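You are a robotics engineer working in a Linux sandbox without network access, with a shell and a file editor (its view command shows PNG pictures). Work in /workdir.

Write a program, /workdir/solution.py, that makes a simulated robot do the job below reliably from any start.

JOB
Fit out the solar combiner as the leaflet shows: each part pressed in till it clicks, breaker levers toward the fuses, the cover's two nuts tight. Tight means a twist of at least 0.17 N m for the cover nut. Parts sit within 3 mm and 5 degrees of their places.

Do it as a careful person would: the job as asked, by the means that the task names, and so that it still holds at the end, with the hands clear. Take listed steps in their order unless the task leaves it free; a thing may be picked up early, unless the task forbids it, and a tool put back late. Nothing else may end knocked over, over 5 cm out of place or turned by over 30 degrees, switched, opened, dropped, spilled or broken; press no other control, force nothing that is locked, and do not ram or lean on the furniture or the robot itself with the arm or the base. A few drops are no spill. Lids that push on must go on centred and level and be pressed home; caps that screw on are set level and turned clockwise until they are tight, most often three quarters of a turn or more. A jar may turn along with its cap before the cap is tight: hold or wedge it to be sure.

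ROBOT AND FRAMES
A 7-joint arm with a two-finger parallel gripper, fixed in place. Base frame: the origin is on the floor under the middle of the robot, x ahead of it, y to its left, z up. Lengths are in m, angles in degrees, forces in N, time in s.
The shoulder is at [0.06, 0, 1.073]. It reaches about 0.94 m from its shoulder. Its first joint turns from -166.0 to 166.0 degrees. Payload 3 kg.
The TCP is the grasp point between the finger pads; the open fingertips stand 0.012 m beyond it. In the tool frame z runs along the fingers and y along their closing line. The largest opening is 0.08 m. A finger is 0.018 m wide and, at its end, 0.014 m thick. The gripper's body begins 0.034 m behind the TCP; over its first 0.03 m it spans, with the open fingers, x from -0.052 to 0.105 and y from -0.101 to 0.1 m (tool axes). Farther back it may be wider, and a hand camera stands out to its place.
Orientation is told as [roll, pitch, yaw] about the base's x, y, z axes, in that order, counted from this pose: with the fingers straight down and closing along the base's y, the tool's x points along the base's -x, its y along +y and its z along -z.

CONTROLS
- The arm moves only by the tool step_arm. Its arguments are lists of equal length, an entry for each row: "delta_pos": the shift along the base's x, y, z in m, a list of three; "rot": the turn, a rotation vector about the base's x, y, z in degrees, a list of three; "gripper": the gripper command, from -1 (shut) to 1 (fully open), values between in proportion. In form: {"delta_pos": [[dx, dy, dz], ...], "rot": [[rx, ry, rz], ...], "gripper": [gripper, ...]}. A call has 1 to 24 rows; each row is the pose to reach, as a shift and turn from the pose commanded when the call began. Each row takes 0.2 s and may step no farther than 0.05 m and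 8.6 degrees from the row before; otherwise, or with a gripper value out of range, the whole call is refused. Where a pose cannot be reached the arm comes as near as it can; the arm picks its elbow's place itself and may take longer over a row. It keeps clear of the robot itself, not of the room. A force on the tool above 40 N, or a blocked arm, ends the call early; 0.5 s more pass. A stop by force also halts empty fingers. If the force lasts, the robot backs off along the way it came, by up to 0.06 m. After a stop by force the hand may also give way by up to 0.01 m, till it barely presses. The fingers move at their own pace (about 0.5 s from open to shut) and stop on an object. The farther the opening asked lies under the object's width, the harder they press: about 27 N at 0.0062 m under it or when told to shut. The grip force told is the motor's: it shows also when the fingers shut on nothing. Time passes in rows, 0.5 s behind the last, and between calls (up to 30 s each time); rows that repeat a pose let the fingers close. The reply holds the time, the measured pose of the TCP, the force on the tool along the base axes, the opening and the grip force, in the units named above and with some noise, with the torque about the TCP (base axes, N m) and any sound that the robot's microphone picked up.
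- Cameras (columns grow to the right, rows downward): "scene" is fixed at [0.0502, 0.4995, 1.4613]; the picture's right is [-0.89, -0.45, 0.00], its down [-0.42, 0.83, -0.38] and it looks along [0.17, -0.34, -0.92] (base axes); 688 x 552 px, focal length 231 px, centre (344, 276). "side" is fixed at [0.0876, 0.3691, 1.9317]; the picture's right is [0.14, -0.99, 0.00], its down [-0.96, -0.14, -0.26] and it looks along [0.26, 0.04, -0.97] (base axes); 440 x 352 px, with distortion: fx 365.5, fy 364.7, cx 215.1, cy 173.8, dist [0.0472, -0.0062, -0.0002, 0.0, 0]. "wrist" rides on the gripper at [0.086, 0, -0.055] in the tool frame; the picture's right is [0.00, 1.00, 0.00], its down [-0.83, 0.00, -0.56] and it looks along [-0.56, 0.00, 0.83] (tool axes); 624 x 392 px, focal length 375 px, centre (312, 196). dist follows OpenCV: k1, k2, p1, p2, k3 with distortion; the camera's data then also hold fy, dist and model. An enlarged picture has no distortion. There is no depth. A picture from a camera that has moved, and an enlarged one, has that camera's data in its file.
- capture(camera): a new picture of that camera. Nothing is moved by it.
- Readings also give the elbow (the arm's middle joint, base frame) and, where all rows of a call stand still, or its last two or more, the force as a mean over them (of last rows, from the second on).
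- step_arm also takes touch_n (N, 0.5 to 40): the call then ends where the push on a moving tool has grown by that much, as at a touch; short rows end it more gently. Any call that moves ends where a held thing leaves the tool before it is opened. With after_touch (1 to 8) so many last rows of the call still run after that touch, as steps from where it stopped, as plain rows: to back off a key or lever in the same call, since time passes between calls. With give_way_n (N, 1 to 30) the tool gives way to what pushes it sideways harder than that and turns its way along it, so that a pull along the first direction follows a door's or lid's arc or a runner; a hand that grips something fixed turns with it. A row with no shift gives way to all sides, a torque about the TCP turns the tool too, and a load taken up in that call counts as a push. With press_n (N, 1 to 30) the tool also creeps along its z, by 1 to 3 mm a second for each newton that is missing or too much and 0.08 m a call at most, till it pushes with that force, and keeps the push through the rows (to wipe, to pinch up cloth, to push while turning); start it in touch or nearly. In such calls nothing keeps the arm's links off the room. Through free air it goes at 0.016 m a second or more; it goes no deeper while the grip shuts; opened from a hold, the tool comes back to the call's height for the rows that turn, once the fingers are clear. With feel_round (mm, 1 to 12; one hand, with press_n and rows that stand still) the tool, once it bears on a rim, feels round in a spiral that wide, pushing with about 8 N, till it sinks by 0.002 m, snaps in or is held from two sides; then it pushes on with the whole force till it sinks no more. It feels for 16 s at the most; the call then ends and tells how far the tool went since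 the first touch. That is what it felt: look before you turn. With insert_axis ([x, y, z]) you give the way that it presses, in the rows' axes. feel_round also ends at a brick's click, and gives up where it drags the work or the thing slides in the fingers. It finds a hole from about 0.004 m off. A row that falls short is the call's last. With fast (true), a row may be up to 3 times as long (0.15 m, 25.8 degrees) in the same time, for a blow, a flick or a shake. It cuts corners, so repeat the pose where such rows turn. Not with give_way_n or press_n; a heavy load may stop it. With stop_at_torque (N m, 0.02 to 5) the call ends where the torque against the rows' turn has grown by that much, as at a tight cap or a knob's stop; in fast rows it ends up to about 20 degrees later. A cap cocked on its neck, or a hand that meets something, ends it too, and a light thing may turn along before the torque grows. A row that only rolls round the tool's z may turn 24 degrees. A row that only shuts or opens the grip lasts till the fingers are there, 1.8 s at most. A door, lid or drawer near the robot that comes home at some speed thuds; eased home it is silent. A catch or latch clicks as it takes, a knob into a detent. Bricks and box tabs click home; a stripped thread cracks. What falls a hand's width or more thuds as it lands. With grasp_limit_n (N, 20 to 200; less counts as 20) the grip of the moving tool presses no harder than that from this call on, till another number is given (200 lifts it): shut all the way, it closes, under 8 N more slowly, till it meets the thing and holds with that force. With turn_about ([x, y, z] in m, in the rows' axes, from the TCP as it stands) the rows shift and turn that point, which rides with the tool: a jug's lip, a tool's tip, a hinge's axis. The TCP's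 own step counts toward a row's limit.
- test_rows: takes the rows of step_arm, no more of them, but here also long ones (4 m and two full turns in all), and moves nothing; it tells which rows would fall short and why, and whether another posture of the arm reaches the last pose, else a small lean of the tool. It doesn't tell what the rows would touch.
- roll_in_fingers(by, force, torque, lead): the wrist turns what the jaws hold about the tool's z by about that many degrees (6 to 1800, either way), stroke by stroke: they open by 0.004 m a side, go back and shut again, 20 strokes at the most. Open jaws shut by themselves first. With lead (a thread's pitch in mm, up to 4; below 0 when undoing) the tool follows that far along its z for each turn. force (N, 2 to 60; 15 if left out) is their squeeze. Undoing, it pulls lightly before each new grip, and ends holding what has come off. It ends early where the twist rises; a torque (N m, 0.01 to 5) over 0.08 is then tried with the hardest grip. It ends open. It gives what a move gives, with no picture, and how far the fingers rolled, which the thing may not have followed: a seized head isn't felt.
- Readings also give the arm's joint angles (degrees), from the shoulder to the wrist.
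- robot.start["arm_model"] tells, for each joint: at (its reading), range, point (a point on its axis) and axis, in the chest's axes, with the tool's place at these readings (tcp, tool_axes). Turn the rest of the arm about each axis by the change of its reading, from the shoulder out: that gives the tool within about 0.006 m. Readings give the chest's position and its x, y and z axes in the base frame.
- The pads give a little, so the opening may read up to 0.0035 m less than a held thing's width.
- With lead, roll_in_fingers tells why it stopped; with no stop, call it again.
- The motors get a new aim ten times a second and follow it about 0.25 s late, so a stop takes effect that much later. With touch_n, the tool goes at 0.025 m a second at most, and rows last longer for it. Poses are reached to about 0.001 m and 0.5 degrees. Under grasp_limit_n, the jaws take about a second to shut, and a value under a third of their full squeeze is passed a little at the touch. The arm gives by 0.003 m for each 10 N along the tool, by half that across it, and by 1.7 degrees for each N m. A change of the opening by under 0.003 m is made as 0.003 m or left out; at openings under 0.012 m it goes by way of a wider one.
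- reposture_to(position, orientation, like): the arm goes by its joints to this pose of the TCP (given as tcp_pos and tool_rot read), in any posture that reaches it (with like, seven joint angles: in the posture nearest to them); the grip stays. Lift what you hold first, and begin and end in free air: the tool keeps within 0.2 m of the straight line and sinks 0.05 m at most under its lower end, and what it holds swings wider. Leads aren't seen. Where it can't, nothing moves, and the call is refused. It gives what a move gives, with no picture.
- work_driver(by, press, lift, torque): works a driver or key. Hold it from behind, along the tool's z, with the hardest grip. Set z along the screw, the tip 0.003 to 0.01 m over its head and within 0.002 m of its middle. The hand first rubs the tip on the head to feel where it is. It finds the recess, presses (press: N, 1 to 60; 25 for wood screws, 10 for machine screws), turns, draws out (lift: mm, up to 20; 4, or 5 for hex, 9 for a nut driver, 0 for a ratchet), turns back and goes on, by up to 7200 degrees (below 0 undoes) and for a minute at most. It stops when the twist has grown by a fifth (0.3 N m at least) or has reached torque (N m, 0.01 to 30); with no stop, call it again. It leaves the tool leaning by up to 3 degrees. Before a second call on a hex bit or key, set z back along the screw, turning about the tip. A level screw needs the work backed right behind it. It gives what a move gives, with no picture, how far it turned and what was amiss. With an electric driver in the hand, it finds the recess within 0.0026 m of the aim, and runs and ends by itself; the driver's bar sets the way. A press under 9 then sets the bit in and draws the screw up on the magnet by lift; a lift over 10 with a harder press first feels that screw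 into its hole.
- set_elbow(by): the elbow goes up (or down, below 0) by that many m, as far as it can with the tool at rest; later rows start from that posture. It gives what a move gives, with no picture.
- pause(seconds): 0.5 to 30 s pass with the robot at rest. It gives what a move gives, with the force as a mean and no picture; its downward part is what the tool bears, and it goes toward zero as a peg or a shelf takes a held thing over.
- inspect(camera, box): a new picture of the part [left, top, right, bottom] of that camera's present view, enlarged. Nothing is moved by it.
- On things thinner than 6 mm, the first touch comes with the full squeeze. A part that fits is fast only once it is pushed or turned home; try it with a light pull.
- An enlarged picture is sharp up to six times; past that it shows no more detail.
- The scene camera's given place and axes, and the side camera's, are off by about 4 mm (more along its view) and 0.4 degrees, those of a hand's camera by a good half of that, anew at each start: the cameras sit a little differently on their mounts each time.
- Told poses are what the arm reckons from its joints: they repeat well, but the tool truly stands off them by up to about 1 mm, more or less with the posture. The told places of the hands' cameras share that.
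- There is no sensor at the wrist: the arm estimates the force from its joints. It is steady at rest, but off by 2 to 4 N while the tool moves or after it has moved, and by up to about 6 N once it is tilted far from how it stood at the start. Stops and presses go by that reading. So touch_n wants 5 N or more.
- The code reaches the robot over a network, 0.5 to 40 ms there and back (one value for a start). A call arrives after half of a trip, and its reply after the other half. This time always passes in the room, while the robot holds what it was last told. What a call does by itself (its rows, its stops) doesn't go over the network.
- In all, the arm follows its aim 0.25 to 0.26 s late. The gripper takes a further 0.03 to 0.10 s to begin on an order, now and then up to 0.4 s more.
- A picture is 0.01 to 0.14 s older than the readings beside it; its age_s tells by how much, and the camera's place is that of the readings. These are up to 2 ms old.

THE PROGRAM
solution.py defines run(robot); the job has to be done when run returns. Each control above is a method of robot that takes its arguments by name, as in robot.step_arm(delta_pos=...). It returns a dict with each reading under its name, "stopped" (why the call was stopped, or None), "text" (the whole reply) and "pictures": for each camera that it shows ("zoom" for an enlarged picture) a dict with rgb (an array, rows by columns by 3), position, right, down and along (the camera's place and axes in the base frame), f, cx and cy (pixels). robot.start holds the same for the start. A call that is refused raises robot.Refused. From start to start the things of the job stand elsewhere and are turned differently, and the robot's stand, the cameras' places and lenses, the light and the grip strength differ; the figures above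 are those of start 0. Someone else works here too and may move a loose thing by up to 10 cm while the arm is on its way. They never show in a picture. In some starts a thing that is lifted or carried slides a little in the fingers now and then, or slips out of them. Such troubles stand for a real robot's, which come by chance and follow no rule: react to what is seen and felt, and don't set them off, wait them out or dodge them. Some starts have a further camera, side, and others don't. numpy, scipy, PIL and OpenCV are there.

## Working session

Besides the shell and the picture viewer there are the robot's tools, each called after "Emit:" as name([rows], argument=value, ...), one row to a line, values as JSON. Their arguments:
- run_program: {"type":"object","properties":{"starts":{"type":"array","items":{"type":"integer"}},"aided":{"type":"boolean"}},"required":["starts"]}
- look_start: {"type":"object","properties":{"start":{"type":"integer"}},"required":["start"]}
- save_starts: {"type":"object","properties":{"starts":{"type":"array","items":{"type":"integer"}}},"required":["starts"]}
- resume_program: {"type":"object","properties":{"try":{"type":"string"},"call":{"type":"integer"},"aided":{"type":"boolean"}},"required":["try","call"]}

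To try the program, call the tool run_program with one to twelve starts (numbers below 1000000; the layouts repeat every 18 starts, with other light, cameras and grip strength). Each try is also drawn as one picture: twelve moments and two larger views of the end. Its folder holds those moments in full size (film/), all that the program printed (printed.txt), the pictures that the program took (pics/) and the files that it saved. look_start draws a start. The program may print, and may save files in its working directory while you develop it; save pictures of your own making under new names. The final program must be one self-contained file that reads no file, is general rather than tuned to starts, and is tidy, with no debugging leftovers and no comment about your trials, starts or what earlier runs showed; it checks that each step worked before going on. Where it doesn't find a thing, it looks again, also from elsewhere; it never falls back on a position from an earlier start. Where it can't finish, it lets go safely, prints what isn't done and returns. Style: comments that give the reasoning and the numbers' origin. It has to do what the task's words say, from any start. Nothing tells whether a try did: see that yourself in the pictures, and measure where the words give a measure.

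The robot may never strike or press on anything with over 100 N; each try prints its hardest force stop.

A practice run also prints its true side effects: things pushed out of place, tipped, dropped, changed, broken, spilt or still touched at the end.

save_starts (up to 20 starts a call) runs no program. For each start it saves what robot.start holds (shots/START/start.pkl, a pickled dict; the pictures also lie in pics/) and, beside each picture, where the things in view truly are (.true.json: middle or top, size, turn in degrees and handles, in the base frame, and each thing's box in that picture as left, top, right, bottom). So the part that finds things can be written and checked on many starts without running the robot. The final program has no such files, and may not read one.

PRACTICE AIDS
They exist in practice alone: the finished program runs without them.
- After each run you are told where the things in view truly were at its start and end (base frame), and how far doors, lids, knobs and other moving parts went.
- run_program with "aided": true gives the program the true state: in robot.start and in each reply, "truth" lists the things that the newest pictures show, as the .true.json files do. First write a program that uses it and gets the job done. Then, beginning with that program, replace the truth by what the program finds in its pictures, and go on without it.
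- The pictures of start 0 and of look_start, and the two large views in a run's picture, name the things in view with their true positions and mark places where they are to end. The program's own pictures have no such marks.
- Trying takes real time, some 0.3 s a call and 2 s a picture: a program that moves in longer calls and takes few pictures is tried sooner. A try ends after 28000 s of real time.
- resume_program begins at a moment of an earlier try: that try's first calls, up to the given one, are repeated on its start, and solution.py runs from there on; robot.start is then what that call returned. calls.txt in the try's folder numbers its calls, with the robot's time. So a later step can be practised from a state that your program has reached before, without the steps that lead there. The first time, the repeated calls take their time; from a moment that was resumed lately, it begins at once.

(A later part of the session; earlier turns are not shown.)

```bash
cd /workdir && cat src/g_arm.py src/h_bench.py
```

```text
# ---------------------------------------------------------------- the arm

OPEN = 0.080
CAMERA = pose((0.086, 0, -0.055), np.array([[0, 1, 0], [-0.8267, 0, -0.5627], [-0.5627, 0, 0.8267]]).T)
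WRIST_SIZE = np.array([624.0, 392.0])
WRIST_FOCUS = 375.0


PAD_MIDDLE, FINGERTIP = 3 * MM, 12 * MM  # beyond the TCP


@functools.lru_cache(None)
def _fingers(opening_mm):
    solids = []
    for side in both(1):
        def span(a, b):
            return sorted((side * (opening_mm / 2 + a), side * (opening_mm / 2 + b)))
        solids += [block(both(9), span(0, 14.5), (-6, 12)),  # pad, slanting shank and root
                   joined(block(both(9.5), span(7, 15), (-6, -5)), block(both(10.5), span(16, 26), (-24, -23))),
                   block(both(10.5), span(10, 26), (-35, -23))]
    return Shape(solids, solid_edges=False)


def fingers(opening):
    return _fingers(round(opening / MM))


# The rest of the hand in the tool frame: palm, housing, a block on one side, the camera and its bracket, the wrist.
BODY = Shape([block(both(19), both(101), (-64, -34)), block(both(32), both(104), (-104, -60)),
              block((-52, -19), both(16), (-81, -45)), block((72, 105), both(14), (-85, -48)),
              block((19, 72), both(14), (-85, -55)), block(both(35), (-80, 103), (-140, -104)),
              round_bar(96, (-270, -104))], solid_edges=False)


class Arm:
    """Moves, grips and pictures, in terms of poses."""

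    def __init__(self, robot):
        self.robot, self.chain = robot, Chain(robot.start)
        self.opening, self.mount, self.grey = OPEN, np.eye(4), None
        self.clicked, self.holding, self.jammed = False, False, False
        self.note(robot.start)

    def listen(self, reply):
        self.clicked |= bool(re.search('heard:.*(snap|click)', reply.get('text', '')))

    def note(self, reply):
        axes = Rotation.from_euler('xyz', reply['tool_rot'], degrees=True).as_matrix()
        self.pose = self.commanded = pose(reply['tcp_pos'], axes) @ FINGERS_DOWN
        self.width, self.joints = reply['width'], np.array(reply['joint angles'])
        self.listen(reply)
        if self.holding and (self.width < 3 * MM or 'left the tool' in (reply['stopped'] or '')):
            self.holding = False
            raise Trouble('the part slipped out of the fingers')
        return reply

    def follow(self, poses, **options):
        """Runs rows through these poses. Returns whether a stop that the options ask for ended them.

        Rows count from the pose last commanded. Taking the measured pose for it also takes out
        the arm's standing error; only where the hand presses on something do the two differ by more.
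        """
        while poses:
            rows = poses[:20]  # these turn by less than half a turn
            try:
                reply = self.note(self.robot.step_arm(
                    delta_pos=[(p[:3, 3] - self.commanded[:3, 3]).tolist() for p in rows],
                    rot=[turn_between(self.commanded, p).tolist() for p in rows],
                    gripper=[2 * self.opening / OPEN - 1] * len(rows), **options))
            except self.robot.Refused as refusal:
                raise Trouble(f'a move was refused: {refusal}') from None
            if reply['stopped'] and not options:
                raise Trouble(reply['stopped'])
            if reply['stopped'] or 'press_n' in options:
                return bool(reply['stopped'])
            short = re.search(r'out of reach\D*(\d+)', reply['text'])
            done = int(short[1]) if short else len(rows)
            distance, angle = apart(self.pose, rows[done - 1])
            if options and not short and 2 * MM < distance < 0.02:
                self.commanded = pose(rows[-1][:3, 3], self.pose[:3, :3])
            poses = poses[done:]
            if short and poses and distance < 0.015 and angle < 4:  # it only grazes the end of its reach on the way
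                self.raise_elbow()
                poses = self.line(self.pose, poses[0]) + poses[1:]
            elif not options and (distance > 8 * MM or angle > 2):
                self.jammed = 'at its end' in reply['text']
                raise Trouble(f'the hand stopped {distance / MM:.0f} mm and {angle:.0f} degrees short')
        return False

    @staticmethod
    def line(start, goal, step=0.04, turn_step=7.0):
        distance, angle = apart(start, goal)
        count = max(1, int(np.ceil(max(distance / step, angle / turn_step))))
        v = np.radians(turn_between(start, goal))
        return [pose(start[:3, 3] + (goal[:3, 3] - start[:3, 3]) * k / count,
                     Rotation.from_rotvec(v * k / count).as_matrix() @ start[:3, :3]) for k in range(1, count + 1)]

    def move(self, goal, step=0.04, turn_step=7.0, **options):
        """A straight move, `step` m in each 0.2 s."""
        return self.follow(self.line(self.pose, goal, step, turn_step), **options)

    def settle(self, goal):
        """Moves to a pose and takes out what is left of the error; the joints alone reach it to about 1 mm."""
        for _ in range(4):
            self.move(goal, 0.01)
            distance, angle = apart(self.pose, goal)
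            if distance < 0.35 * MM and angle < 0.3:
                break

    def rise(self, by):
        """Moves straight up, or as near to that as the arm's reach allows."""
        goal = raised(self.pose, by)
        inward = (self.chain.shoulder - goal[:3, 3]) * (1, 1, 0)
        goals = [pose(share * inward) @ goal for share in np.linspace(0, 0.1, 11)]
        self.move(next((p for p in goals if self.chain.solve(p, spare=2.0) is not None), goal), 0.015)

    def raise_elbow(self):
        """Left to itself the elbow drifts sideways, which shortens the reach and lowers the forearm."""
        _, points, _ = self.chain.forward(self.joints)
        elbow, wrist = points[[3, 5], :2] - self.chain.shoulder[:2]
        if abs(np.linalg.det([elbow, wrist])) > 0.09 * np.linalg.norm(wrist):
            self.note(self.robot.set_elbow(by=0.15))

    @property
    def wound(self):
        """Close to the body the upper arm may roll over, and so may the forearm as the wrist passes through straight.

        Either leaves other joints near their ends.
        """
        return self.jammed or abs(self.joints[2]) > 90 or abs(self.joints[4]) > 110 and self.joints[5] < 0

    def unwind(self, goal):
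        """Gets into the posture that the plans count on. That swings the hand by up to 0.2 m, so `goal` lies high up."""
        poses = self.chain.stiff_wristed(self.joints, [at_height(self.pose, goal[2, 3] - 0.1)[:3, 3], goal[:3, 3]])
        try:
            self.follow([self.pose @ inverse(poses[0]) @ p for p in poses])
        except Trouble:
            if self.pose[2, 3] < goal[2, 3] - 0.18:
                raise
        orientation = Rotation.from_matrix((goal @ FINGERS_DOWN)[:3, :3]).as_euler('xyz', degrees=True)
        try:
            self.note(self.robot.reposture_to(position=goal[:3, 3].tolist(), orientation=orientation.tolist(),
                                              like=self.chain.solve(goal).tolist()))
        except self.robot.Refused as refusal:
            raise Trouble(f'a change of posture was refused: {refusal}') from None
        self.jammed = False

    def set_opening(self, width):
        if apart(self.pose, self.commanded)[0] > 2 * MM:  # ease off first, or the freed hand would spring forward
            self.follow([self.pose] * 2)
        self.opening, self.holding = float(np.clip(width, 0, OPEN)), False
        try:
            self.follow([self.pose])
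        except Trouble:  # one finger may meet the thing before the other, hard enough for a stop
            self.follow([self.pose])

    def picture(self, points=None, margin=0.01):
        """A hand-camera picture; with points, enlarged to just take them in."""
        zoom = None
        if points is not None:
            local = apply(inverse(self.pose @ CAMERA @ self.mount), points)
            pixels = local[:, :2] / np.maximum(local[:, 2:], 0.02) * WRIST_FOCUS + WRIST_SIZE / 2
            edge = margin * WRIST_FOCUS / max(local[:, 2].mean(), 0.02)
            low, high = np.clip(pixels.min(0) - edge, 0, WRIST_SIZE), np.clip(pixels.max(0) + edge, 0, WRIST_SIZE)
            share = max(((high - low) / WRIST_SIZE).max(), 1 / 5)
            if share < 0.85:
                low = np.clip((low + high - share * WRIST_SIZE) / 2, 0, (1 - share) * WRIST_SIZE)
                zoom = np.r_[low, np.minimum(low + share * WRIST_SIZE, WRIST_SIZE)].tolist()
        reply = self.robot.inspect(camera='wrist', box=zoom) if zoom else self.robot.capture(camera='wrist')
        self.listen(reply)
        return Picture(next(iter(reply['pictures'].values())), self.mount, self.grey, [(fingers(self.width), self.pose)])

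    @staticmethod
    def viewpoint(target, yaw, distance, lean):
        """The tool pose from which the camera has `target` in the middle of its picture."""
        camera = tool_pose((0, 0, 0), yaw, lean) @ CAMERA
        return tool_pose(np.asarray(target) - camera[:3, 3] - distance * camera[:3, 2], yaw, lean)


# ---------------------------------------------------------------- what is where

# The bench in the box's frame (mm), a little generously; a wall stands past its right end and its rear.
BENCH_X, BENCH_Y = both(610), (-280, 450)
WALLS = Shape([block((620, 700), both(900), (0, 900)), block(both(900), (450, 530), (0, 900))], solid_edges=False)
GONE, LIKELY, CLEAR, SURE = 0.15, 0.35, 0.54, 0.62  # true things mostly score 0.55 to 0.8, shadows and wrong kinds less
CONFIRMED = 0.45  # the score that a part needs in a close picture before it is taken
WHOLE = 0.85  # the share of its edges from which on a thing counts as fully in view


class Thing:
    """A loose thing. `score` tells how well the pictures bore it out."""

    def __init__(self, kind, at, score):
        self.kind, self.at, self.score = kind, at, score
        self.top_known = 'plug' not in kind.name  # a plug's outline is the same either way up
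        self.placed = False  # whether the robot put it there
        self.propped = False  # whether it was found to lie on something other than the bench or the board
        self.view = None  # the last close picture of it
        self.trusted = False  # whether it has ever shown clearly; deep shade may hide it later

    @property
    def sure(self):
        return self.score > (CONFIRMED if self.placed or self.propped else SURE)

    @property
    def middle(self):
        return apply(self.at, self.kind.shape.middle)


class Bench:
    """The box, the leaflet, the loose things and the parts already fitted."""

    def __init__(self, box):
        self.box, self.leaflet = box, None
        self.things, self.fitted = [], []

    def is_loose(self, kind):
        return not kind.holds or any(step.kind is kind for step in STEPS[len(self.fitted):])

    def fixtures(self):
        return [(BOX, self.box)] + ([(LEAFLET, self.leaflet)] if self.leaflet is not None else [])

    def obstacles(self, besides=None):
        others = [(t.kind.bulk, t.at) for t in self.things + self.fitted if t is not besides]
        return self.fixtures() + [(WALLS, self.box)] + others

    def blockers(self, besides=None):
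        """What may hide something. The board is too low for that, and the fuses lie on it."""
        return self.fixtures() + [(t.kind.shape, t.at) for t in self.things + self.fitted
                                  if t is not besides and t.kind.name != 'fuse board']

    def near(self, at, shapes, within=0.2):
        return [(shape, where) for shape, where in shapes
                if np.linalg.norm(apply(where, shape.middle) - at[:3, 3]) < shape.radius + within]

    def in_box(self, point):
        return (np.abs(apply(inverse(self.box), point)[:2]) < np.array([126, 103]) * MM).all()

    def on_bench(self, point):
        x, y, _ = apply(inverse(self.box), point) / MM
        return BENCH_X[0] < x < BENCH_X[1] and BENCH_Y[0] < y < BENCH_Y[1]

    def floor_at(self, point, kind):
        """The height of what a thing would lie on there, or None off the bench and in the box."""
        if self.in_box(point) or not self.on_bench(point):
            return None
        for thing in self.things:
            local = apply(inverse(thing.at), point)
            if thing.kind.name == 'fuse board' and kind.shape.radius < 0.05 and (np.abs(local[:2]) < thing.kind.shape.high[:2]).all():
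                return TABLE_Z + BOARD_TOP * MM
        return TABLE_Z

    def measure(self, kind, at, pictures, besides=None, reach=3.0, freedom=ON_BENCH, least=0.55, credit=0.0):
        """Fits a thing in the pictures that show most of it. Returns its pose and score, or None if none shows `least`.

        credit: how far its colour is taken for granted, since glare may blot it out.
        """
        blockers = self.near(at, self.blockers(besides))
        shares = [p.share_seen(kind.shape, at, blockers) for p in pictures]
        if max(shares) < (WHOLE if kind.name == 'fuse board' else least):  # its ribs look like its ends
            return None
        pictures = [p for p, share in zip(pictures, shares) if share >= min(least, 0.55)]
        found, quality = fit(kind.shape, at, pictures, freedom, reach, blockers=blockers)
        at = kind.unspun(found, at)
        colour = max(float(p.colour_match(kind.shape, at, blockers=blockers)[0]) for p in pictures)
        # Print and glare take up some of every colour. A part of an outline is easier to match than the whole.
        return at, quality * np.clip(colour / 0.65, credit, 1.0) * min(1.0, max(shares) + 1 - WHOLE)

    def remeasure(self, thing, pictures, least=0.55, credit=0.0):
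        kind = thing.kind
        at = thing.at if thing.propped else kind.levelled(thing.at, self.floor_at(thing.middle, kind) or TABLE_Z)
        return self.measure(kind, at, pictures, thing, least=least, credit=credit)

    def lies_otherwise(self, thing, picture):
        """Checks from two sides that a thing lies as high, as level and as upright as was thought. If not, corrects that."""
        kind, pictures, sight = thing.kind, [thing.view, picture], thing.view.eye - thing.middle
        usual = self.remeasure(thing, pictures)
        if usual is None or usual[1] > 0.7:
            return False
        starts = [pose(sight / sight[2] * up * MM) @ thing.at for up in (-8, 0, 8, 16)]
        finds = []
        for at, score in filter(None, [self.measure(kind, at, pictures, thing, 3.0, TUMBLED) for at in starts]):
            if lowest(kind.shape, at) > -3 * MM and np.abs(apply(at - usual[0], kind.shape.corners)[:, 2]).max() > 3 * MM:
                finds += [(at, score)] * int(score > usual[1] + 0.1)
        if kind.round:  # from one side, a nut looks much the same whichever way it lies
            floor = TABLE_Z + lowest(kind.shape, usual[0])
            for rest, period in kind.rests:
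                others = [kind.resting(rest, (*apply(at, kind.shape.middle)[:2], floor), yaw)
                          for at in (starts[1:2] if period else starts[:3]) for yaw in range(0, period or 1, 30)]
                finds += filter(None, [self.measure(kind, at, pictures, thing) for at in others
                                       if at[:3, 2] @ thing.at[:3, 2] < 0.8])
        at, score = max(finds, key=lambda found: found[1], default=usual)
        say('two views', round(usual[1], 2), round(score, 2))  # dev
        if score <= max(CONFIRMED, usual[1]):
            return False
        thing.at, thing.score, thing.propped = at, score, True
        return True

    def explain(self, sign, picture, pixel, pictures):
        """The thing that best explains a patch of colour, or None. Each kind's usual way of lying is tried first."""
        kinds = [kind for kind in KINDS.values() if kind.sign == sign and self.is_loose(kind)]
        ways = [(k, kind, *rest) for kind in kinds for k, rest in enumerate(kind.rests)]
        best = None
        for _, kind, rest, period in sorted(ways, key=lambda way: way[0]):
            sign_z = apply(kind.resting(rest, (0, 0, 0), 0), kind.sign_at)[2]
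            floor = self.floor_at(picture.point_at(pixel, TABLE_Z + sign_z), kind)
            if floor is None:
                continue
            spot = picture.point_at(pixel, floor + sign_z)
            step = min(12.0, np.degrees(5 * MM / kind.shape.radius))  # the ends are then 2.5 mm off at most
            poses = [kind.resting(rest, (0, 0, 0), yaw) for yaw in np.arange(0, period or 1, step)]
            poses = [pose(spot - apply(at, kind.sign_at)) @ at for at in poses]
            for at in picture.likeliest(kind.shape, poses, np.clip(sign[1], 12 * MM, 30 * MM), sign[0]):
                found = self.measure(kind, at, pictures, reach=2.0)
                if found and (best is None or found[1] > best.score):
                    best = Thing(kind, *found)
            if best and best.score > SURE:
                break
        return best

    def search(self, sign, picture, pictures):
        """Explains one picture's patches of a colour. Doubtful finds from other pictures are tried afresh."""
        known = [t for t in self.things if t.sure and (t.kind.sign == sign or t.kind.name != 'fuse board')]
        known = self.fixtures() + [(t.kind.shape, t.at) for t in known + self.fitted]
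        tried, pixels = [], picture.patches(*sign, known)
        while len(tried) < 20:
            pixels = [p for p in pixels if all(np.abs(p - other).max() > 4 for other in tried)]
            if not pixels:
                break
            tried.append(pixels[0])
            thing = self.explain(sign, picture, pixels[0], pictures)
            if thing and thing.score > LIKELY:
                self.add(thing)
                known.append((thing.kind.shape, thing.at))
                pixels = picture.patches(*sign, known)  # the rest of the patch may be a neighbour of the same colour

    def blobs(self, kind, pictures, place):
        """Points near a place at which all these views show a kind's colour, where nothing known has it."""
        across, up = np.arange(-0.15, 0.15, 0.004), TABLE_Z + np.arange(0.004, 0.16, 0.004)
        grid = np.stack(np.meshgrid(place[0] + across, place[1] + across, up), -1).reshape(len(across), -1, 3)
        inside = self.fixtures() + [(t.kind.shape, t.at) for t in self.fitted]
        loose = [(t.kind.shape, t.at) for t in self.things if t.sure and t.kind.name != 'fuse board']
        votes = 0
        for p in pictures:
            _, height, _ = p.spread_out(*kind.glint, p.outside(inside, kind.glint[0]) * p.outside(loose))
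            pixels = p.project(grid)
            votes = votes + np.sqrt(p.sample(pixels, height).clip(0) / 2) * p.shows(pixels) / len(pictures)
        grid, votes, found = grid.reshape(-1, 3), votes.ravel(), []
        for thing in self.fitted:
            if thing.kind.bulk is not thing.kind.shape:  # nothing falls through the clear cover
                votes = votes * (thing.kind.bulk.distance(apply(inverse(thing.at), grid)) > 0)
        while votes.max() > 0.3 and len(found) < 5:
            found.append(grid[votes.argmax()])
            votes = votes * (np.linalg.norm((grid - found[-1]) * (1, 1, 0.4), axis=1) > 0.012 + kind.glint[1])
        return found

    def leads(self, kind, pictures):
        """Places on the bench at which one of these pictures shows a kind's colour that nothing known explains."""
        known = [(t.kind.shape, t.at) for t in self.things + self.fitted if t.sure and t.kind.name != 'fuse board']
        points = [p.point_at(pixel, TABLE_Z + kind.view_height)
                  for p in pictures for pixel in p.patches(*kind.sign, self.fixtures() + known)[:3]]
        return [point for point in points if self.on_bench(point)]

    def finds_near(self, kind, poses, span, picture, pictures, freedom):
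        """The fits to a thing that one picture shows within `span` of one of these poses, and not inside something else."""
        taken = [(t.kind.bulk, t.at) for t in self.fitted] + [(t.kind.shape, t.at) for t in self.things if t.sure]
        fits = [self.measure(kind, at, pictures, reach=4.5, freedom=freedom)
                for at in picture.likeliest(kind.shape, poses, span, kind.sign[0])[:2]]
        return [t for t in (Thing(kind, *found) for found in fits if found) if t.middle[2] > TABLE_Z + 3 * MM
                and all(shape.distance(apply(inverse(at), [t.middle])) > 3 * MM for shape, at in taken + self.fixtures())]

    def hunt(self, kind, pictures, spots):
        """Searches views from several sides for a thing that lies in any way on anything, its colour at one of the spots."""
        step, finds = min(12.0, np.degrees(6 * MM / kind.shape.radius)), []
        # On the fitted cover colour is no guide, as what lies under it shows through; so all of its top is searched.
        tops = [apply(t.at, np.array([x, y, COVER_TOP]) * MM) for t in self.fitted if t.kind.name == 'clear cover'
                for x in range(-100, 101, 40) for y in range(-80, 81, 40)]
        for spot, (rest, period), picture in itertools.product(tops, kind.rests, pictures):
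            poses = [kind.resting(rest, spot, yaw) for yaw in np.arange(0, period or 1, 2 * step)]
            finds += self.finds_near(kind, poses, 22 * MM, picture, pictures, ON_BENCH)
        for tilts, spot in itertools.product(kind.tumbles(), spots):
            if any(t.score > SURE - 0.04 for t in finds):  # parts of it are mostly hidden or in deep shade
                break
            blockers = self.near(pose(spot), self.blockers())
            around = spot + np.array(list(itertools.product(both(6 * MM), both(6 * MM), [5 * MM])))
            picture = max(pictures, key=lambda p: p.unblocked(around, blockers).mean() + p.scale(spot) * 1e-5)
            for tilt, period in tilts:
                yaws = np.arange(0, period or 1, step)
                poses = [pose(spot) @ turn('z', yaw) @ tilt @ pose(-kind.glint_at) for yaw in yaws]
                finds += self.finds_near(kind, poses, max(12 * MM, kind.sign[1] / 2), picture, pictures, TUMBLED)
        return max(finds, key=lambda t: t.score, default=None)

    def lacking(self, kind):
        """How many more parts of a kind there have to be than have been fitted or have shown clearly."""
        return ([step.kind for step in STEPS[len(self.fitted):]].count(kind)
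                - sum(t.kind is kind and t.score > CLEAR for t in self.things))

    def update(self, pictures):
        """Colour by colour: checks the known things against whole pictures, then looks for what else they show."""
        for sign in dict.fromkeys(kind.sign for kind in KINDS.values() if self.is_loose(kind)):
            doubtful = []
            for thing in [t for t in self.things if t.kind.sign == sign]:
                found = self.remeasure(thing, pictures, WHOLE)
                if found:
                    thing.trusted |= thing.score > CLEAR
                    thing.at, thing.score = found[0] if found[1] > CONFIRMED else thing.at, found[1]
                    if not thing.sure:  # it may have been moved, or be something else
                        self.things.remove(thing)
                        doubtful.append(thing)
            for picture in pictures:
                self.search(sign, picture, pictures)
            for thing in doubtful:
                if thing.score > (GONE if thing.trusted else LIKELY):
                    self.add(thing)
        # Where all parts of a kind are accounted for, a faint further one is a shadow.
        self.things = [t for t in self.things if t.score > CONFIRMED or not t.kind.holds or self.lacking(t.kind) > 0]

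    def add(self, thing):
        """Takes a new find in, unless its place is taken. Dark finds are often shadows, so they give way to all."""
        def overlaps(shape, at):
            return gap(thing.kind.bulk, thing.at, shape, at) < -5 * MM

        there = [t for t in self.things if overlaps(t.kind.bulk, t.at)]
        rivals = [t for t in there if t.kind.sign == thing.kind.sign]
        if thing.kind.sign[0] == 'dark' and there != rivals or any(overlaps(*f) for f in self.fixtures()):
            return
        if all(t.score < thing.score for t in rivals):
            self.things = [t for t in self.things if t not in rivals] + [thing]
```

```bash
cd /workdir && cat src/i_plan.py
```

```text
# ---------------------------------------------------------------- planning

# Leans of the hand at a pick. Close to the bench, the block beside the fingers allows 55 degrees one way and the
# camera 35 the other way; 40 mm higher up it is 70 and 45. A lean at the pick and the opposite one at the
# set-down make the quarter turn that stands a lying part up.
LEANS = (0, -10, 10, -20, 20, -30, 30, -35, -40, 40, 50, 55, 60, 70)
SET_DOWN_LEANS = (-46, 72)
HOVER = 0.075  # far enough off for the camera to have the part in the middle of its picture
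ROOM = 4 * MM  # least clearance of the hand; the fingers' places are known better, and need 1 mm
TRAVEL_ROOM = 0.018  # rows are 0.04 m apart, so nothing fits unnoticed between two of them


class Grasp:
    """grip: the part's pose in the tool frame. before: the same before the closing jaws have turned it square.

    widths: the part's between the pads, when it is square and before that.
    opening: that of the fingers on their way to it. way: the direction, in the tool frame, from which they come.
    """

    def __init__(self, grip, before, widths, opening, way, cost):
        self.grip, self.before, self.opening, self.way, self.cost = grip, before, opening, way, cost
        self.width, self.across = widths
        self.taken = grip  # the pose that measurements start from, so that their errors do not add up
        self.slid = False

    def tool(self, at):
        return at @ inverse(self.grip)


def lean_of(tool):
    return float(np.degrees(np.arctan2(tool[2, 0], -tool[2, 2])))


def tool_across(point, line):
    """The pose with the pads' middle at a point, closing along a line, and as upright as that allows."""
    down = line * line[2] - UP
    down /= np.linalg.norm(down)
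    return pose(point, np.c_[np.cross(line, down), line, down])


def above_bench(tool, tips, others, point):
    """Draws a grasp back until the hand clears the bench and these other shapes.

    A flat thing is thus held above the point aimed at. Returns None unless the pads reach 4 mm past it.
    """
    back = -tool_across(point, tool[:3, 1])[:3, 2]
    while ((point - apply(tool, [(x, 0, FINGERTIP) for x in both(9 * MM)])) @ back).max() > 4 * MM:
        lack = 1.3 * MM - min(lowest(tips, tool), lowest(BODY, tool) - MM, *(gap(tips, tool, *other) for other in others))
        if lack < 0:
            return tool
        tool = pose(max(lack, 0.1 * MM) * back) @ tool
    return None


class Planner:
    """Chooses grasps, resting places on the way, viewpoints and paths."""

    def __init__(self, chain, bench):
        self.chain, self.bench = chain, bench
        # The robot's own column, which the hand must not lean into.
        self.column = (Shape([round_bar(260, (0, 1250))], solid_edges=False), shift(*chain.shoulder[:2]))
        self.ground = [apply(bench.box, corner)[:2] for corner in BOX.corners]  # points known to be on the bench
        self.barred = []  # poses of the hand at which a grasp or a push has failed

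    def obstacles(self, besides=None):
        return self.bench.obstacles(besides) + [self.column]

    def is_barred(self, tool):
        return any(np.less(apart(tool, other), (6 * MM, 13)).all() for other in self.barred)

    def inland(self, points):
        """How far points lie inside the stretch between things that are known to be on the bench."""
        self.ground += [t.middle[:2] for t in self.bench.things if t.sure]
        hull = ConvexHull(self.ground)
        self.ground = list(hull.points[hull.vertices])
        return -(np.asarray(points)[:, :2] @ hull.equations[:, :2].T + hull.equations[:, 2]).max(1)

    @staticmethod
    def room(tool, opening, obstacles, enough=-1.0):
        """The hand's clearance from these obstacles. Gives up once it is less than `enough`."""
        least = 1.0
        for shape, spare in ((fingers(opening), ROOM - MM), (BODY, 0.0)):
            for other in obstacles:
                least = min(least, gap(shape, tool, *other) + spare)
                if least < enough:
                    return least
        return least

    def strain(self, tool, obstacles):
        """How near the arm is to the ends of its travel (0 to 1); None if it cannot hold this pose."""
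        joints = self.chain.solve(tool)
        if joints is None:
            return None
        _, points, _ = self.chain.forward(joints)
        forearm = np.linspace(points[5], points[3], 8)  # a link about 0.06 m in radius
        if forearm[:, 2].min() < TABLE_Z + 0.08 or any(shape.distance(apply(inverse(at), forearm)).min() < 0.068
                                                      for shape, at in obstacles if shape is not self.column[0]):
            return None
        spare = np.minimum(joints - self.chain.low, self.chain.high - joints)
        # A wrist that is bent back with the forearm rolled may turn over on its way through straight.
        bent_back = ramp(joints[5], 15, -5) * (1 + 2 * ramp(abs(joints[4]), 30, 70))
        return float(ramp(spare[4:].min(), 30, 5) + bent_back + 3.5 * ramp(joints[3] - STRAIGHT_ELBOW, 30, 9))

    def rate(self, tools, width, margins, obstacles):
        """Cost and opening for passing through these poses with the fingers as open as fits; None if none does."""
        for margin in margins:
            opening, room = min(OPEN, width + 2 * margin * MM), 1.0
            for tool in tools:
                room = min(room, self.room(tool, opening, obstacles, ROOM))
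                if room < ROOM:
                    break
            else:
                strains = [self.strain(tool, obstacles) for tool in (tools[0], tools[-1])]
                if None in strains:
                    return None
                return max(strains) + ramp(room, 15 * MM, ROOM) + (1 - margin / margins[0]), opening
        return None

    def grasps(self, kind, lying, obstacles, goal, leans=SET_DOWN_LEANS, tight=False):
        """The ten best ways to take a thing, best first.

        Only those count that leave the hand's lean within `leans` once the thing lies like `goal`.
        tight: also those with little room, and with the hand turned from square, as far things may need.
        """
        obstacles = self.bench.near(lying, obstacles, 0.45)
        beneath = [other for other in obstacles if gap(kind.bulk, lying, *other) < 2 * MM]
        skews = (0, -10, 10, -20, 20, -28, 28)[:(3 if kind.round else 7) if tight else 1]
        asides = (0, -4, 4) if tight and kind.round else (0,)  # mm off its middle, to keep off a wall beside it
        ways = sorted((abs(lean) / 25 + abs(skew) / 7 + abs(aside) / 3 + (0 if kind.round else rank / 4),
                       rank, skew, aside, side, lean) for rank, skew, aside, side, lean in itertools.product(
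                          range(len(kind.holds)), skews, asides, both(1), range(-45, 71, 5) if tight else LEANS))
        found = []
        for cost, rank, skew, aside, side, lean in ways:
            line, width, point = kind.holds[rank]
            # What the 18 mm wide pads have to span:
            across = width / np.cos(np.radians(skew)) + 0.018 * abs(np.tan(np.radians(skew)))
            if abs(lying[2, :3] @ line) > 0.7 or across > OPEN - 5 * MM:
                continue
            point, tips = apply(lying, point), fingers(width + 8 * MM)
            at = pose(point) @ turn('z', skew) @ pose(-point) @ lying
            tool = tool_across(point, side * at[:3, :3] @ line) @ shift(aside * MM) @ turn('y', lean) @ shift(z=-PAD_MIDDLE)
            onward = goal @ inverse(at)
            then = onward @ tool
            if abs(then[2, 1]) > 0.3 or not leans[0] < lean_of(then) < leans[1] or self.chain.too_far(tool):
                continue
            tool = above_bench(tool, tips, beneath + [(kind.bulk, at)], point)
            if tool is not None and lowest(kind.bulk, goal) < MM:  # it is to be laid on the bench again
                then = above_bench(onward @ tool, tips, [], apply(onward, point))
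                tool = None if then is None else inverse(onward) @ then
            if (tool is None or gap(BODY, tool, kind.bulk, lying) < ROOM
                    or self.room(tool, across + 5 * MM, obstacles, ROOM) < ROOM
                    or self.is_barred(tool)):
                continue
            for back in (1, 0, 9) if lean else (1,):  # from above, along the fingers, or between the two
                way = tool[2, :3] - back * UP
                way /= np.linalg.norm(way)
                rated = self.rate([tool @ pose(by * way) for by in (0, 0.02, 0.045, HOVER)], across,
                                  (11, 7, 4, 2.5) if tight else (11, 7, 4), obstacles)
                if rated and all(gap(fingers(rated[1]), tool @ pose(by * MM * way), kind.bulk, lying) > 1.9 * MM
                                 for by in (4, 10, 16, 24)):  # a shoulder of the thing itself may be in the way
                    found.append(Grasp(inverse(tool) @ at, inverse(tool) @ lying, (width, across), rated[1], way,
                                       cost + rated[0]))
                    break
            if len(found) == 16:
                break
        return sorted(found, key=lambda grasp: grasp.cost)[:10]

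    def effort(self, thing, more=(), at=None):
        """How awkward a thing is to take, with some more obstacles about or from another pose."""
        at = thing.kind.squared(thing.at if at is None else at)
        for tight in (False, True):
            grasps = self.grasps(thing.kind, at, self.obstacles(thing) + list(more), at, tight=tight)
            if grasps:
                return grasps[0].cost + 2 * tight
        return np.inf

    def putting(self, grasp, goal, obstacles):
        """Cost and opening for letting go of the part at `goal`; None if the hand cannot."""
        tool = grasp.tool(goal)
        if lowest(BODY, tool) < 2 * MM or lowest(fingers(grasp.width), tool) < 0.5 * MM:
            return None
        if self.room(tool, grasp.width, obstacles, ROOM) < ROOM:
            return None
        rated = self.rate([raised(tool, by) for by in (0, 0.03, 0.07)], grasp.width, (5, 3, 1.6), obstacles)
        return rated and (rated[0] + abs(lean_of(tool)) / 25, rated[1])

    def free_spots(self, kind, near, obstacles, count=10):
        """Places to put a thing down: roomy, in easy reach, and well away from the bench's edge."""
        grid = np.array(list(itertools.product(range(*BENCH_X, 15), range(*BENCH_Y, 15), [5]))) * MM
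        spots = apply(self.bench.box, grid)
        spots = spots[self.inland(spots) > 0.02]
        room = np.min([shape.distance(apply(inverse(at), spots)) for shape, at in obstacles], axis=0)
        room -= np.hypot(*np.sort(kind.bulk.high - kind.bulk.low)[1:]) / 2
        reach = np.linalg.norm(spots[:, :2] - self.chain.shoulder[:2], axis=1)
        cost = (4 * ramp(room, 0.09, 0) + 4 * np.linalg.norm(spots - near, axis=1)
                + 3 * ramp(reach, 0.62, 0.80) + 3 * ramp(reach, 0.45, 0.30))
        chosen = []
        for k in np.argsort(cost):
            if room[k] > 5 * MM and all(np.linalg.norm(spots[k] - other) > 0.07 for other in chosen):
                chosen.append(np.r_[spots[k, :2], TABLE_Z])
                if len(chosen) == count:
                    break
        return chosen

    def lay_down(self, kind, grasp, wish):
        """Where a held part can be put on the bench, as level as may be, and best the same way up as `wish`."""
        obstacles = self.obstacles()
        spots = self.free_spots(kind, wish[:3, 3], obstacles, 4)

        def cost(lean):
            at = tool_pose((0, 0, 0), 0, lean) @ grasp.grip
            level = kind.levelled(at, 0)
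            return apart(at, level)[1] / 4 + 3 * (level[2, :3] @ wish[2, :3] < 0.7)

        for lean, spot in itertools.product(sorted(range(-45, 71, 3), key=cost), spots):
            options = []
            for yaw in range(0, 360, 30):
                goal = kind.resting(pose(axes=(tool_pose(spot, yaw, lean) @ grasp.grip)[:3, :3]), spot, 0)
                goal = raised(goal, max(0.0, MM - lowest(fingers(grasp.width), grasp.tool(goal))))
                rated = self.putting(grasp, goal, self.bench.near(goal, obstacles, 0.45))
                options += [(rated[0], goal)] if rated else []
            if options:
                return min(options, key=lambda option: option[0])[1]
        raise Trouble(f'there is no room to put the {kind.name} down')

    def next_move(self, thing, step, avoiding=None):
        """How to take a thing and where to put it: in its seat if one move can do that, else on the bench,
        standing up or lying, so that the next move or the one after it can.

        avoiding: more obstacles for the later moves. The thing then goes to another place on the bench first.
        Returns the grasp, the goal and whether that is the seat; or None.
        """
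        kind, now = thing.kind, self.obstacles(thing)
        later = now + list(avoiding or ())
        seats = [raised(self.bench.box @ seat, step.short) for seat in step.seats]
        start = kind.squared(thing.at)
        spots = self.free_spots(kind, apply(start, kind.shape.middle), later)
        ratings = {}

        def best_move(grasps, goals):
            """The cheapest grasp and goal that go together, as (cost, grasp, goal), or None."""
            best = None
            for grasp, goal in itertools.product(grasps, goals):
                if best and grasp.cost >= best[0]:
                    break
                key = tuple(np.r_[grasp.grip, goal].round(4).flat)
                if key not in ratings:
                    ratings[key] = self.putting(grasp, goal, self.bench.near(goal, now, 0.45))
                if ratings[key] and (best is None or grasp.cost + ratings[key][0] < best[0]):
                    best = (grasp.cost + ratings[key][0], grasp, goal)
            return best

        def onward(at, stops, tight=False):
            """stops: the way it is to rest at each stop."""
            obstacles = now if at is start else later
            if not stops:
                return best_move(self.grasps(kind, at, obstacles, seats[0], both(step.lean), tight), seats)
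            rested = kind.resting(stops[0], (0, 0, TABLE_Z), 0)
            grasps, options, tried = self.grasps(kind, at, obstacles, rested, tight=tight), [], 0
            for spot in spots if grasps else ():
                moves = (best_move(grasps, [kind.resting(stops[0], spot, yaw)]) for yaw in range(0, 360, 20))
                for cost, grasp, goal in sorted(filter(None, moves), key=lambda move: move[0]):
                    remainder, tried = onward(kind.squared(kind.levelled(goal, TABLE_Z)), stops[1:]), tried + 1
                    if remainder:
                        options.append((cost + remainder[0], grasp, goal))
                    if len(options) == (6 if at is start else 1):
                        break
                if options or tried > 60:
                    break
            return min(options, key=lambda move: move[0], default=None)

        same = pose(axes=kind.levelled(start, 0)[:3, :3])
        routes = [(), (same,)][avoiding is not None:]
        if kind.name == 'comb bar':  # it cannot stand on its pins
            routes += [(ON_BACK,)]
        elif kind.round and same[2, 2] < 0.9:  # too low for a full quarter turn; it tips the last 15 degrees by itself
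            routes = [(turn('x', -15),), (same, turn('x', -15))]
            if same[2, 2] < -0.9:
                routes = [(turn('x', -105) @ turn('z', spin), turn('x', -15)) for spin in range(0, 180, 30)]
        elif same[2, 2] < -0.9:
            routes = [(rest, UPRIGHT) for rest in (ON_LEFT, ON_RIGHT, ON_BACK)] + [(same, ON_LEFT, UPRIGHT)]
        elif same[2, 2] < 0.9:
            routes = [(UPRIGHT,), (same, UPRIGHT)]
        for tight, stops in itertools.product((False, True), routes):
            move = onward(start, stops, tight)
            if move:
                return move[1], move[2], not stops
        return None

    def pusher(self, thing, point, way, obstacles):
        """How shut fingers can move a point of a thing along `way`: from behind, or bearing on it from above.

        Returns the cost, their pose at the beginning and whether they bear on it; or None.
        """
        bulk, along, tips = thing.kind.bulk, way / np.linalg.norm(way), fingers(0)
        aside = np.cross(UP, along)
        aside *= np.ptp(bulk.corners @ (aside @ thing.at[:3, :3])) / 5
        ways = sorted((2 * on_top + abs(lean) / 25 + spin % 90 / 45 + abs(off) / 2, on_top, off, spin, lean)
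                      for on_top, off, spin, lean in itertools.product((0, 1), (0, -1, 1), range(0, 360, 45), (0, -20, 20, -35, 35, 50)))
        for cost, on_top, off, spin, lean in ways:
            tool = tool_pose((0, 0, 0), heading(way) + spin, lean)
            tip = apply(tool, (-9 * MM * np.sign(lean), 0, FINGERTIP))
            tool = pose(point + off * aside - tip) @ tool
            while (clear := gap(tips, tool, bulk, thing.at)) < 2 * MM:
                tool = pose((2.5 * MM - clear) * (UP if on_top else -along)) @ tool
            stroke = [raised(tool, 0.04)] + [pose(share * way) @ tool for share in np.linspace(0, 1, 4)]
            if (all(self.room(p, 0, obstacles, ROOM) >= ROOM for p in stroke) and gap(BODY, tool, bulk, thing.at) > 8 * MM
                    and lowest(BODY, tool) > ROOM and not self.is_barred(tool) and self.strain(tool, obstacles) is not None
                    and self.strain(stroke[-1], obstacles) is not None):
                return cost, tool, bool(on_top)
        return None

    def shove(self, thing):
        """A push after which a hemmed-in thing should be easier to take.

        Pushed in its middle or drawn by one end it slides, pushed across one end it swings round the other. Returns
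        the hand's first pose, whether it bears on the thing, the hand's shift, and the thing as expected then; or None.
        """
        kind, middle = thing.kind, thing.middle
        obstacles = self.bench.near(thing.at, self.obstacles(thing), 0.45)
        length = max((thing.at[:3, :3] * (kind.shape.high - kind.shape.low)).T, key=lambda side: np.hypot(*side[:2]))
        slides = [by * (self.bench.box @ turn('z', angle))[:3, 0] for by in (0.02, 0.05, 0.09) for angle in range(0, 360, 30)]
        pushes = [(middle, middle, slide, 0) for slide in slides]
        for end in () if kind.round else (0.35 * length, -0.35 * length):
            pushes += [(middle + end, middle - end, np.zeros(3), angle) for angle in (-80, -50, 50, 80)]
            pushes += [(middle + end, middle, slide, 0) for slide in slides
                       if slide @ end > 0.6 * np.linalg.norm(slide) * np.linalg.norm(end)]
        # A funnel above the thing, which the hand needs to be free.
        funnel = [apply(turn('z', angle), (out, 0, up)) for out, up in ((0.03, 0.01), (0.04, 0.04), (0.08, 0.06))
                  for angle in range(0, 360, 30)]

        def overlap(at):  # raised a little, since it may ride over low ribs
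            return -min(0, *(gap(kind.bulk, raised(at, 4 * MM), *other) for other in obstacles))

        likely = []
        for point, pivot, slide, angle in pushes:
            moves = [pose(pivot + share * slide) @ turn('z', share * angle) @ pose(-pivot) for share in (0.25, 0.5, 0.75, 1)]
            then, way = Thing(kind, moves[-1] @ thing.at, thing.score), apply(moves[-1], point) - point
            jam = max(overlap(move @ thing.at) for move in moves) - overlap(thing.at)
            was, will = self.inland([middle, then.middle])
            free = np.min([shape.distance(apply(inverse(at), then.middle + funnel)) for shape, at in obstacles], axis=0)
            if jam < 0.016 and will > min(was - 0.02, 0.02):
                likely.append((400 * jam + 20 * np.linalg.norm(way) - 4 * ramp(free, 0, 0.02).mean(), point, way, then))
        options = []
        for cost, point, way, then in sorted(likely, key=lambda option: option[0]):
            push = len(options) < 12 and self.pusher(thing, point, way, obstacles)
            if push:
                options.append((cost + push[0] / 2 + min(self.effort(thing, at=then.at), 10), *push[1:], way, then))
        return min(options, key=lambda option: option[0])[1:] if options else None

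    def viewpoint(self, target, distance, prefer):
        """A pose within reach from which the camera sees `target` from well above. prefer: rates the camera's place."""
        bearing, obstacles, options = heading(target - self.chain.shoulder), self.obstacles(), []
        for lean, swing in itertools.product((24, 12, 0, -12, -24), range(-90, 181, 30)):
            tool = Arm.viewpoint(target, bearing + swing, distance, lean)
            cost = abs(lean - 18) / 30 + abs(swing) / 150 - prefer((tool @ CAMERA)[:3, 3])
            options.append((cost, tool))
        for _, tool in sorted(options, key=lambda option: option[0]):
            if self.room(tool, OPEN, obstacles) > 0.02 and self.strain(tool, obstacles) is not None:
                return tool
        return None

    def path(self, start, goal, opening, load=None):
        """A swing round the shoulder that rises over what is in the way. load: (shape, grip).

        A load is carried no higher than need be. The empty hand keeps above the tallest loose thing,
        since it is also used to look for things whose places are not known.
        """
        obstacles, chain, box = self.obstacles(), self.chain, self.bench.box
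        floor = 0.01 if load or np.linalg.norm((start - goal)[:2, 3]) < 0.06 else 0.09

        def free_height(tool):
            while tool[2, 3] < TABLE_Z + 0.42:
                shapes = [(BODY, tool), (fingers(opening), tool)] + ([(load[0], tool @ load[1])] if load else [])
                room = min(min(lowest(*own) - floor, *(gap(*own, *other) for other in obstacles)) for own in shapes)
                if room > TRAVEL_ROOM:
                    break
                tool = raised(tool, max(TRAVEL_ROOM - room, 6 * MM))
            return tool[2, 3]

        def route(*stops):
            """The rows by way of these poses, and whether the arm can follow them."""
            swing = [start] + [p for a, b in zip((start, *stops), (*stops, goal)) for p in chain.arc(a, b)]
            heights = np.pad([free_height(p) for p in swing], 1, mode='edge')
            heights = np.max([heights[:-2], heights[1:-1], heights[2:]], axis=0)
            heights = np.minimum(np.maximum.accumulate(heights), np.maximum.accumulate(heights[::-1])[::-1])
            corners = [start] + [at_height(p, z) for p, z in zip(swing, heights)] + [goal]
            rows = [p for a, b in zip(corners, corners[1:]) if not np.allclose(a, b, atol=1e-4)
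                    for p in Arm.line(a, b, 0.045, 8)]
            return rows + [goal], all(chain.solve(p, spare=2.0) is not None for p in corners[2:-2:2])

        def exposure(rows):
            """A part should not be carried high, over the box's narrow bays, or near the bench's edge."""
            loads = [p @ load[1] for p in rows]
            middles = np.array([apply(at, load[0].middle) for at in loads])
            return sum((1 + 3 * self.bench.in_box(middle) + 4 * ramp(inland, 0.02, -0.04)) * (0.04 + lowest(load[0], at))
                       for at, middle, inland in zip(loads, middles, self.inland(middles)))

        routes = [route()]
        if load and any(self.bench.in_box(p[:3, 3]) for p in routes[0][0]):  # it may be better to go round
            gates = self.gates(load[0], start @ load[1], goal @ load[1])
            routes += [route(gate @ inverse(load[1])) for gate in gates]
        possible = [rows for rows, within_reach in routes if within_reach]
        if possible:
            return min(possible, key=exposure) if load else possible[0]
        # Where the arm cannot follow the direct way, it goes by way of an upright hand in easy reach.
        direct = chain.arc(start, goal)
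        middle = direct[len(direct) // 2]
        out = shift(*chain.shoulder[:2], middle[2, 3]) @ turn('z', chain.bearing(middle))
        for reach in (0.65, 0.55):
            rows, within_reach = route(tool_pose((out @ shift(reach))[:3, 3], tool_yaw(middle)))
            if within_reach:
                break
        return rows

    def gates(self, shape, start, goal):
        """Poses just outside each of the box's walls, level with the end of a part's way that is nearer to the box."""
        box = self.bench.box
        inner = inverse(box) @ min((start, goal), key=lambda at: np.linalg.norm((at - box)[:2, 3]))
        corners = apply(inner, shape.corners)
        beyond = np.array([0.136, 0.113])  # the walls, with the tabs and the glands
        shifts = [np.eye(3)[k] * by for k in (0, 1) for by in (beyond[k] - corners[:, k].min(), -beyond[k] - corners[:, k].max())]
        return [box @ pose(by) @ inner for by in shifts]
```

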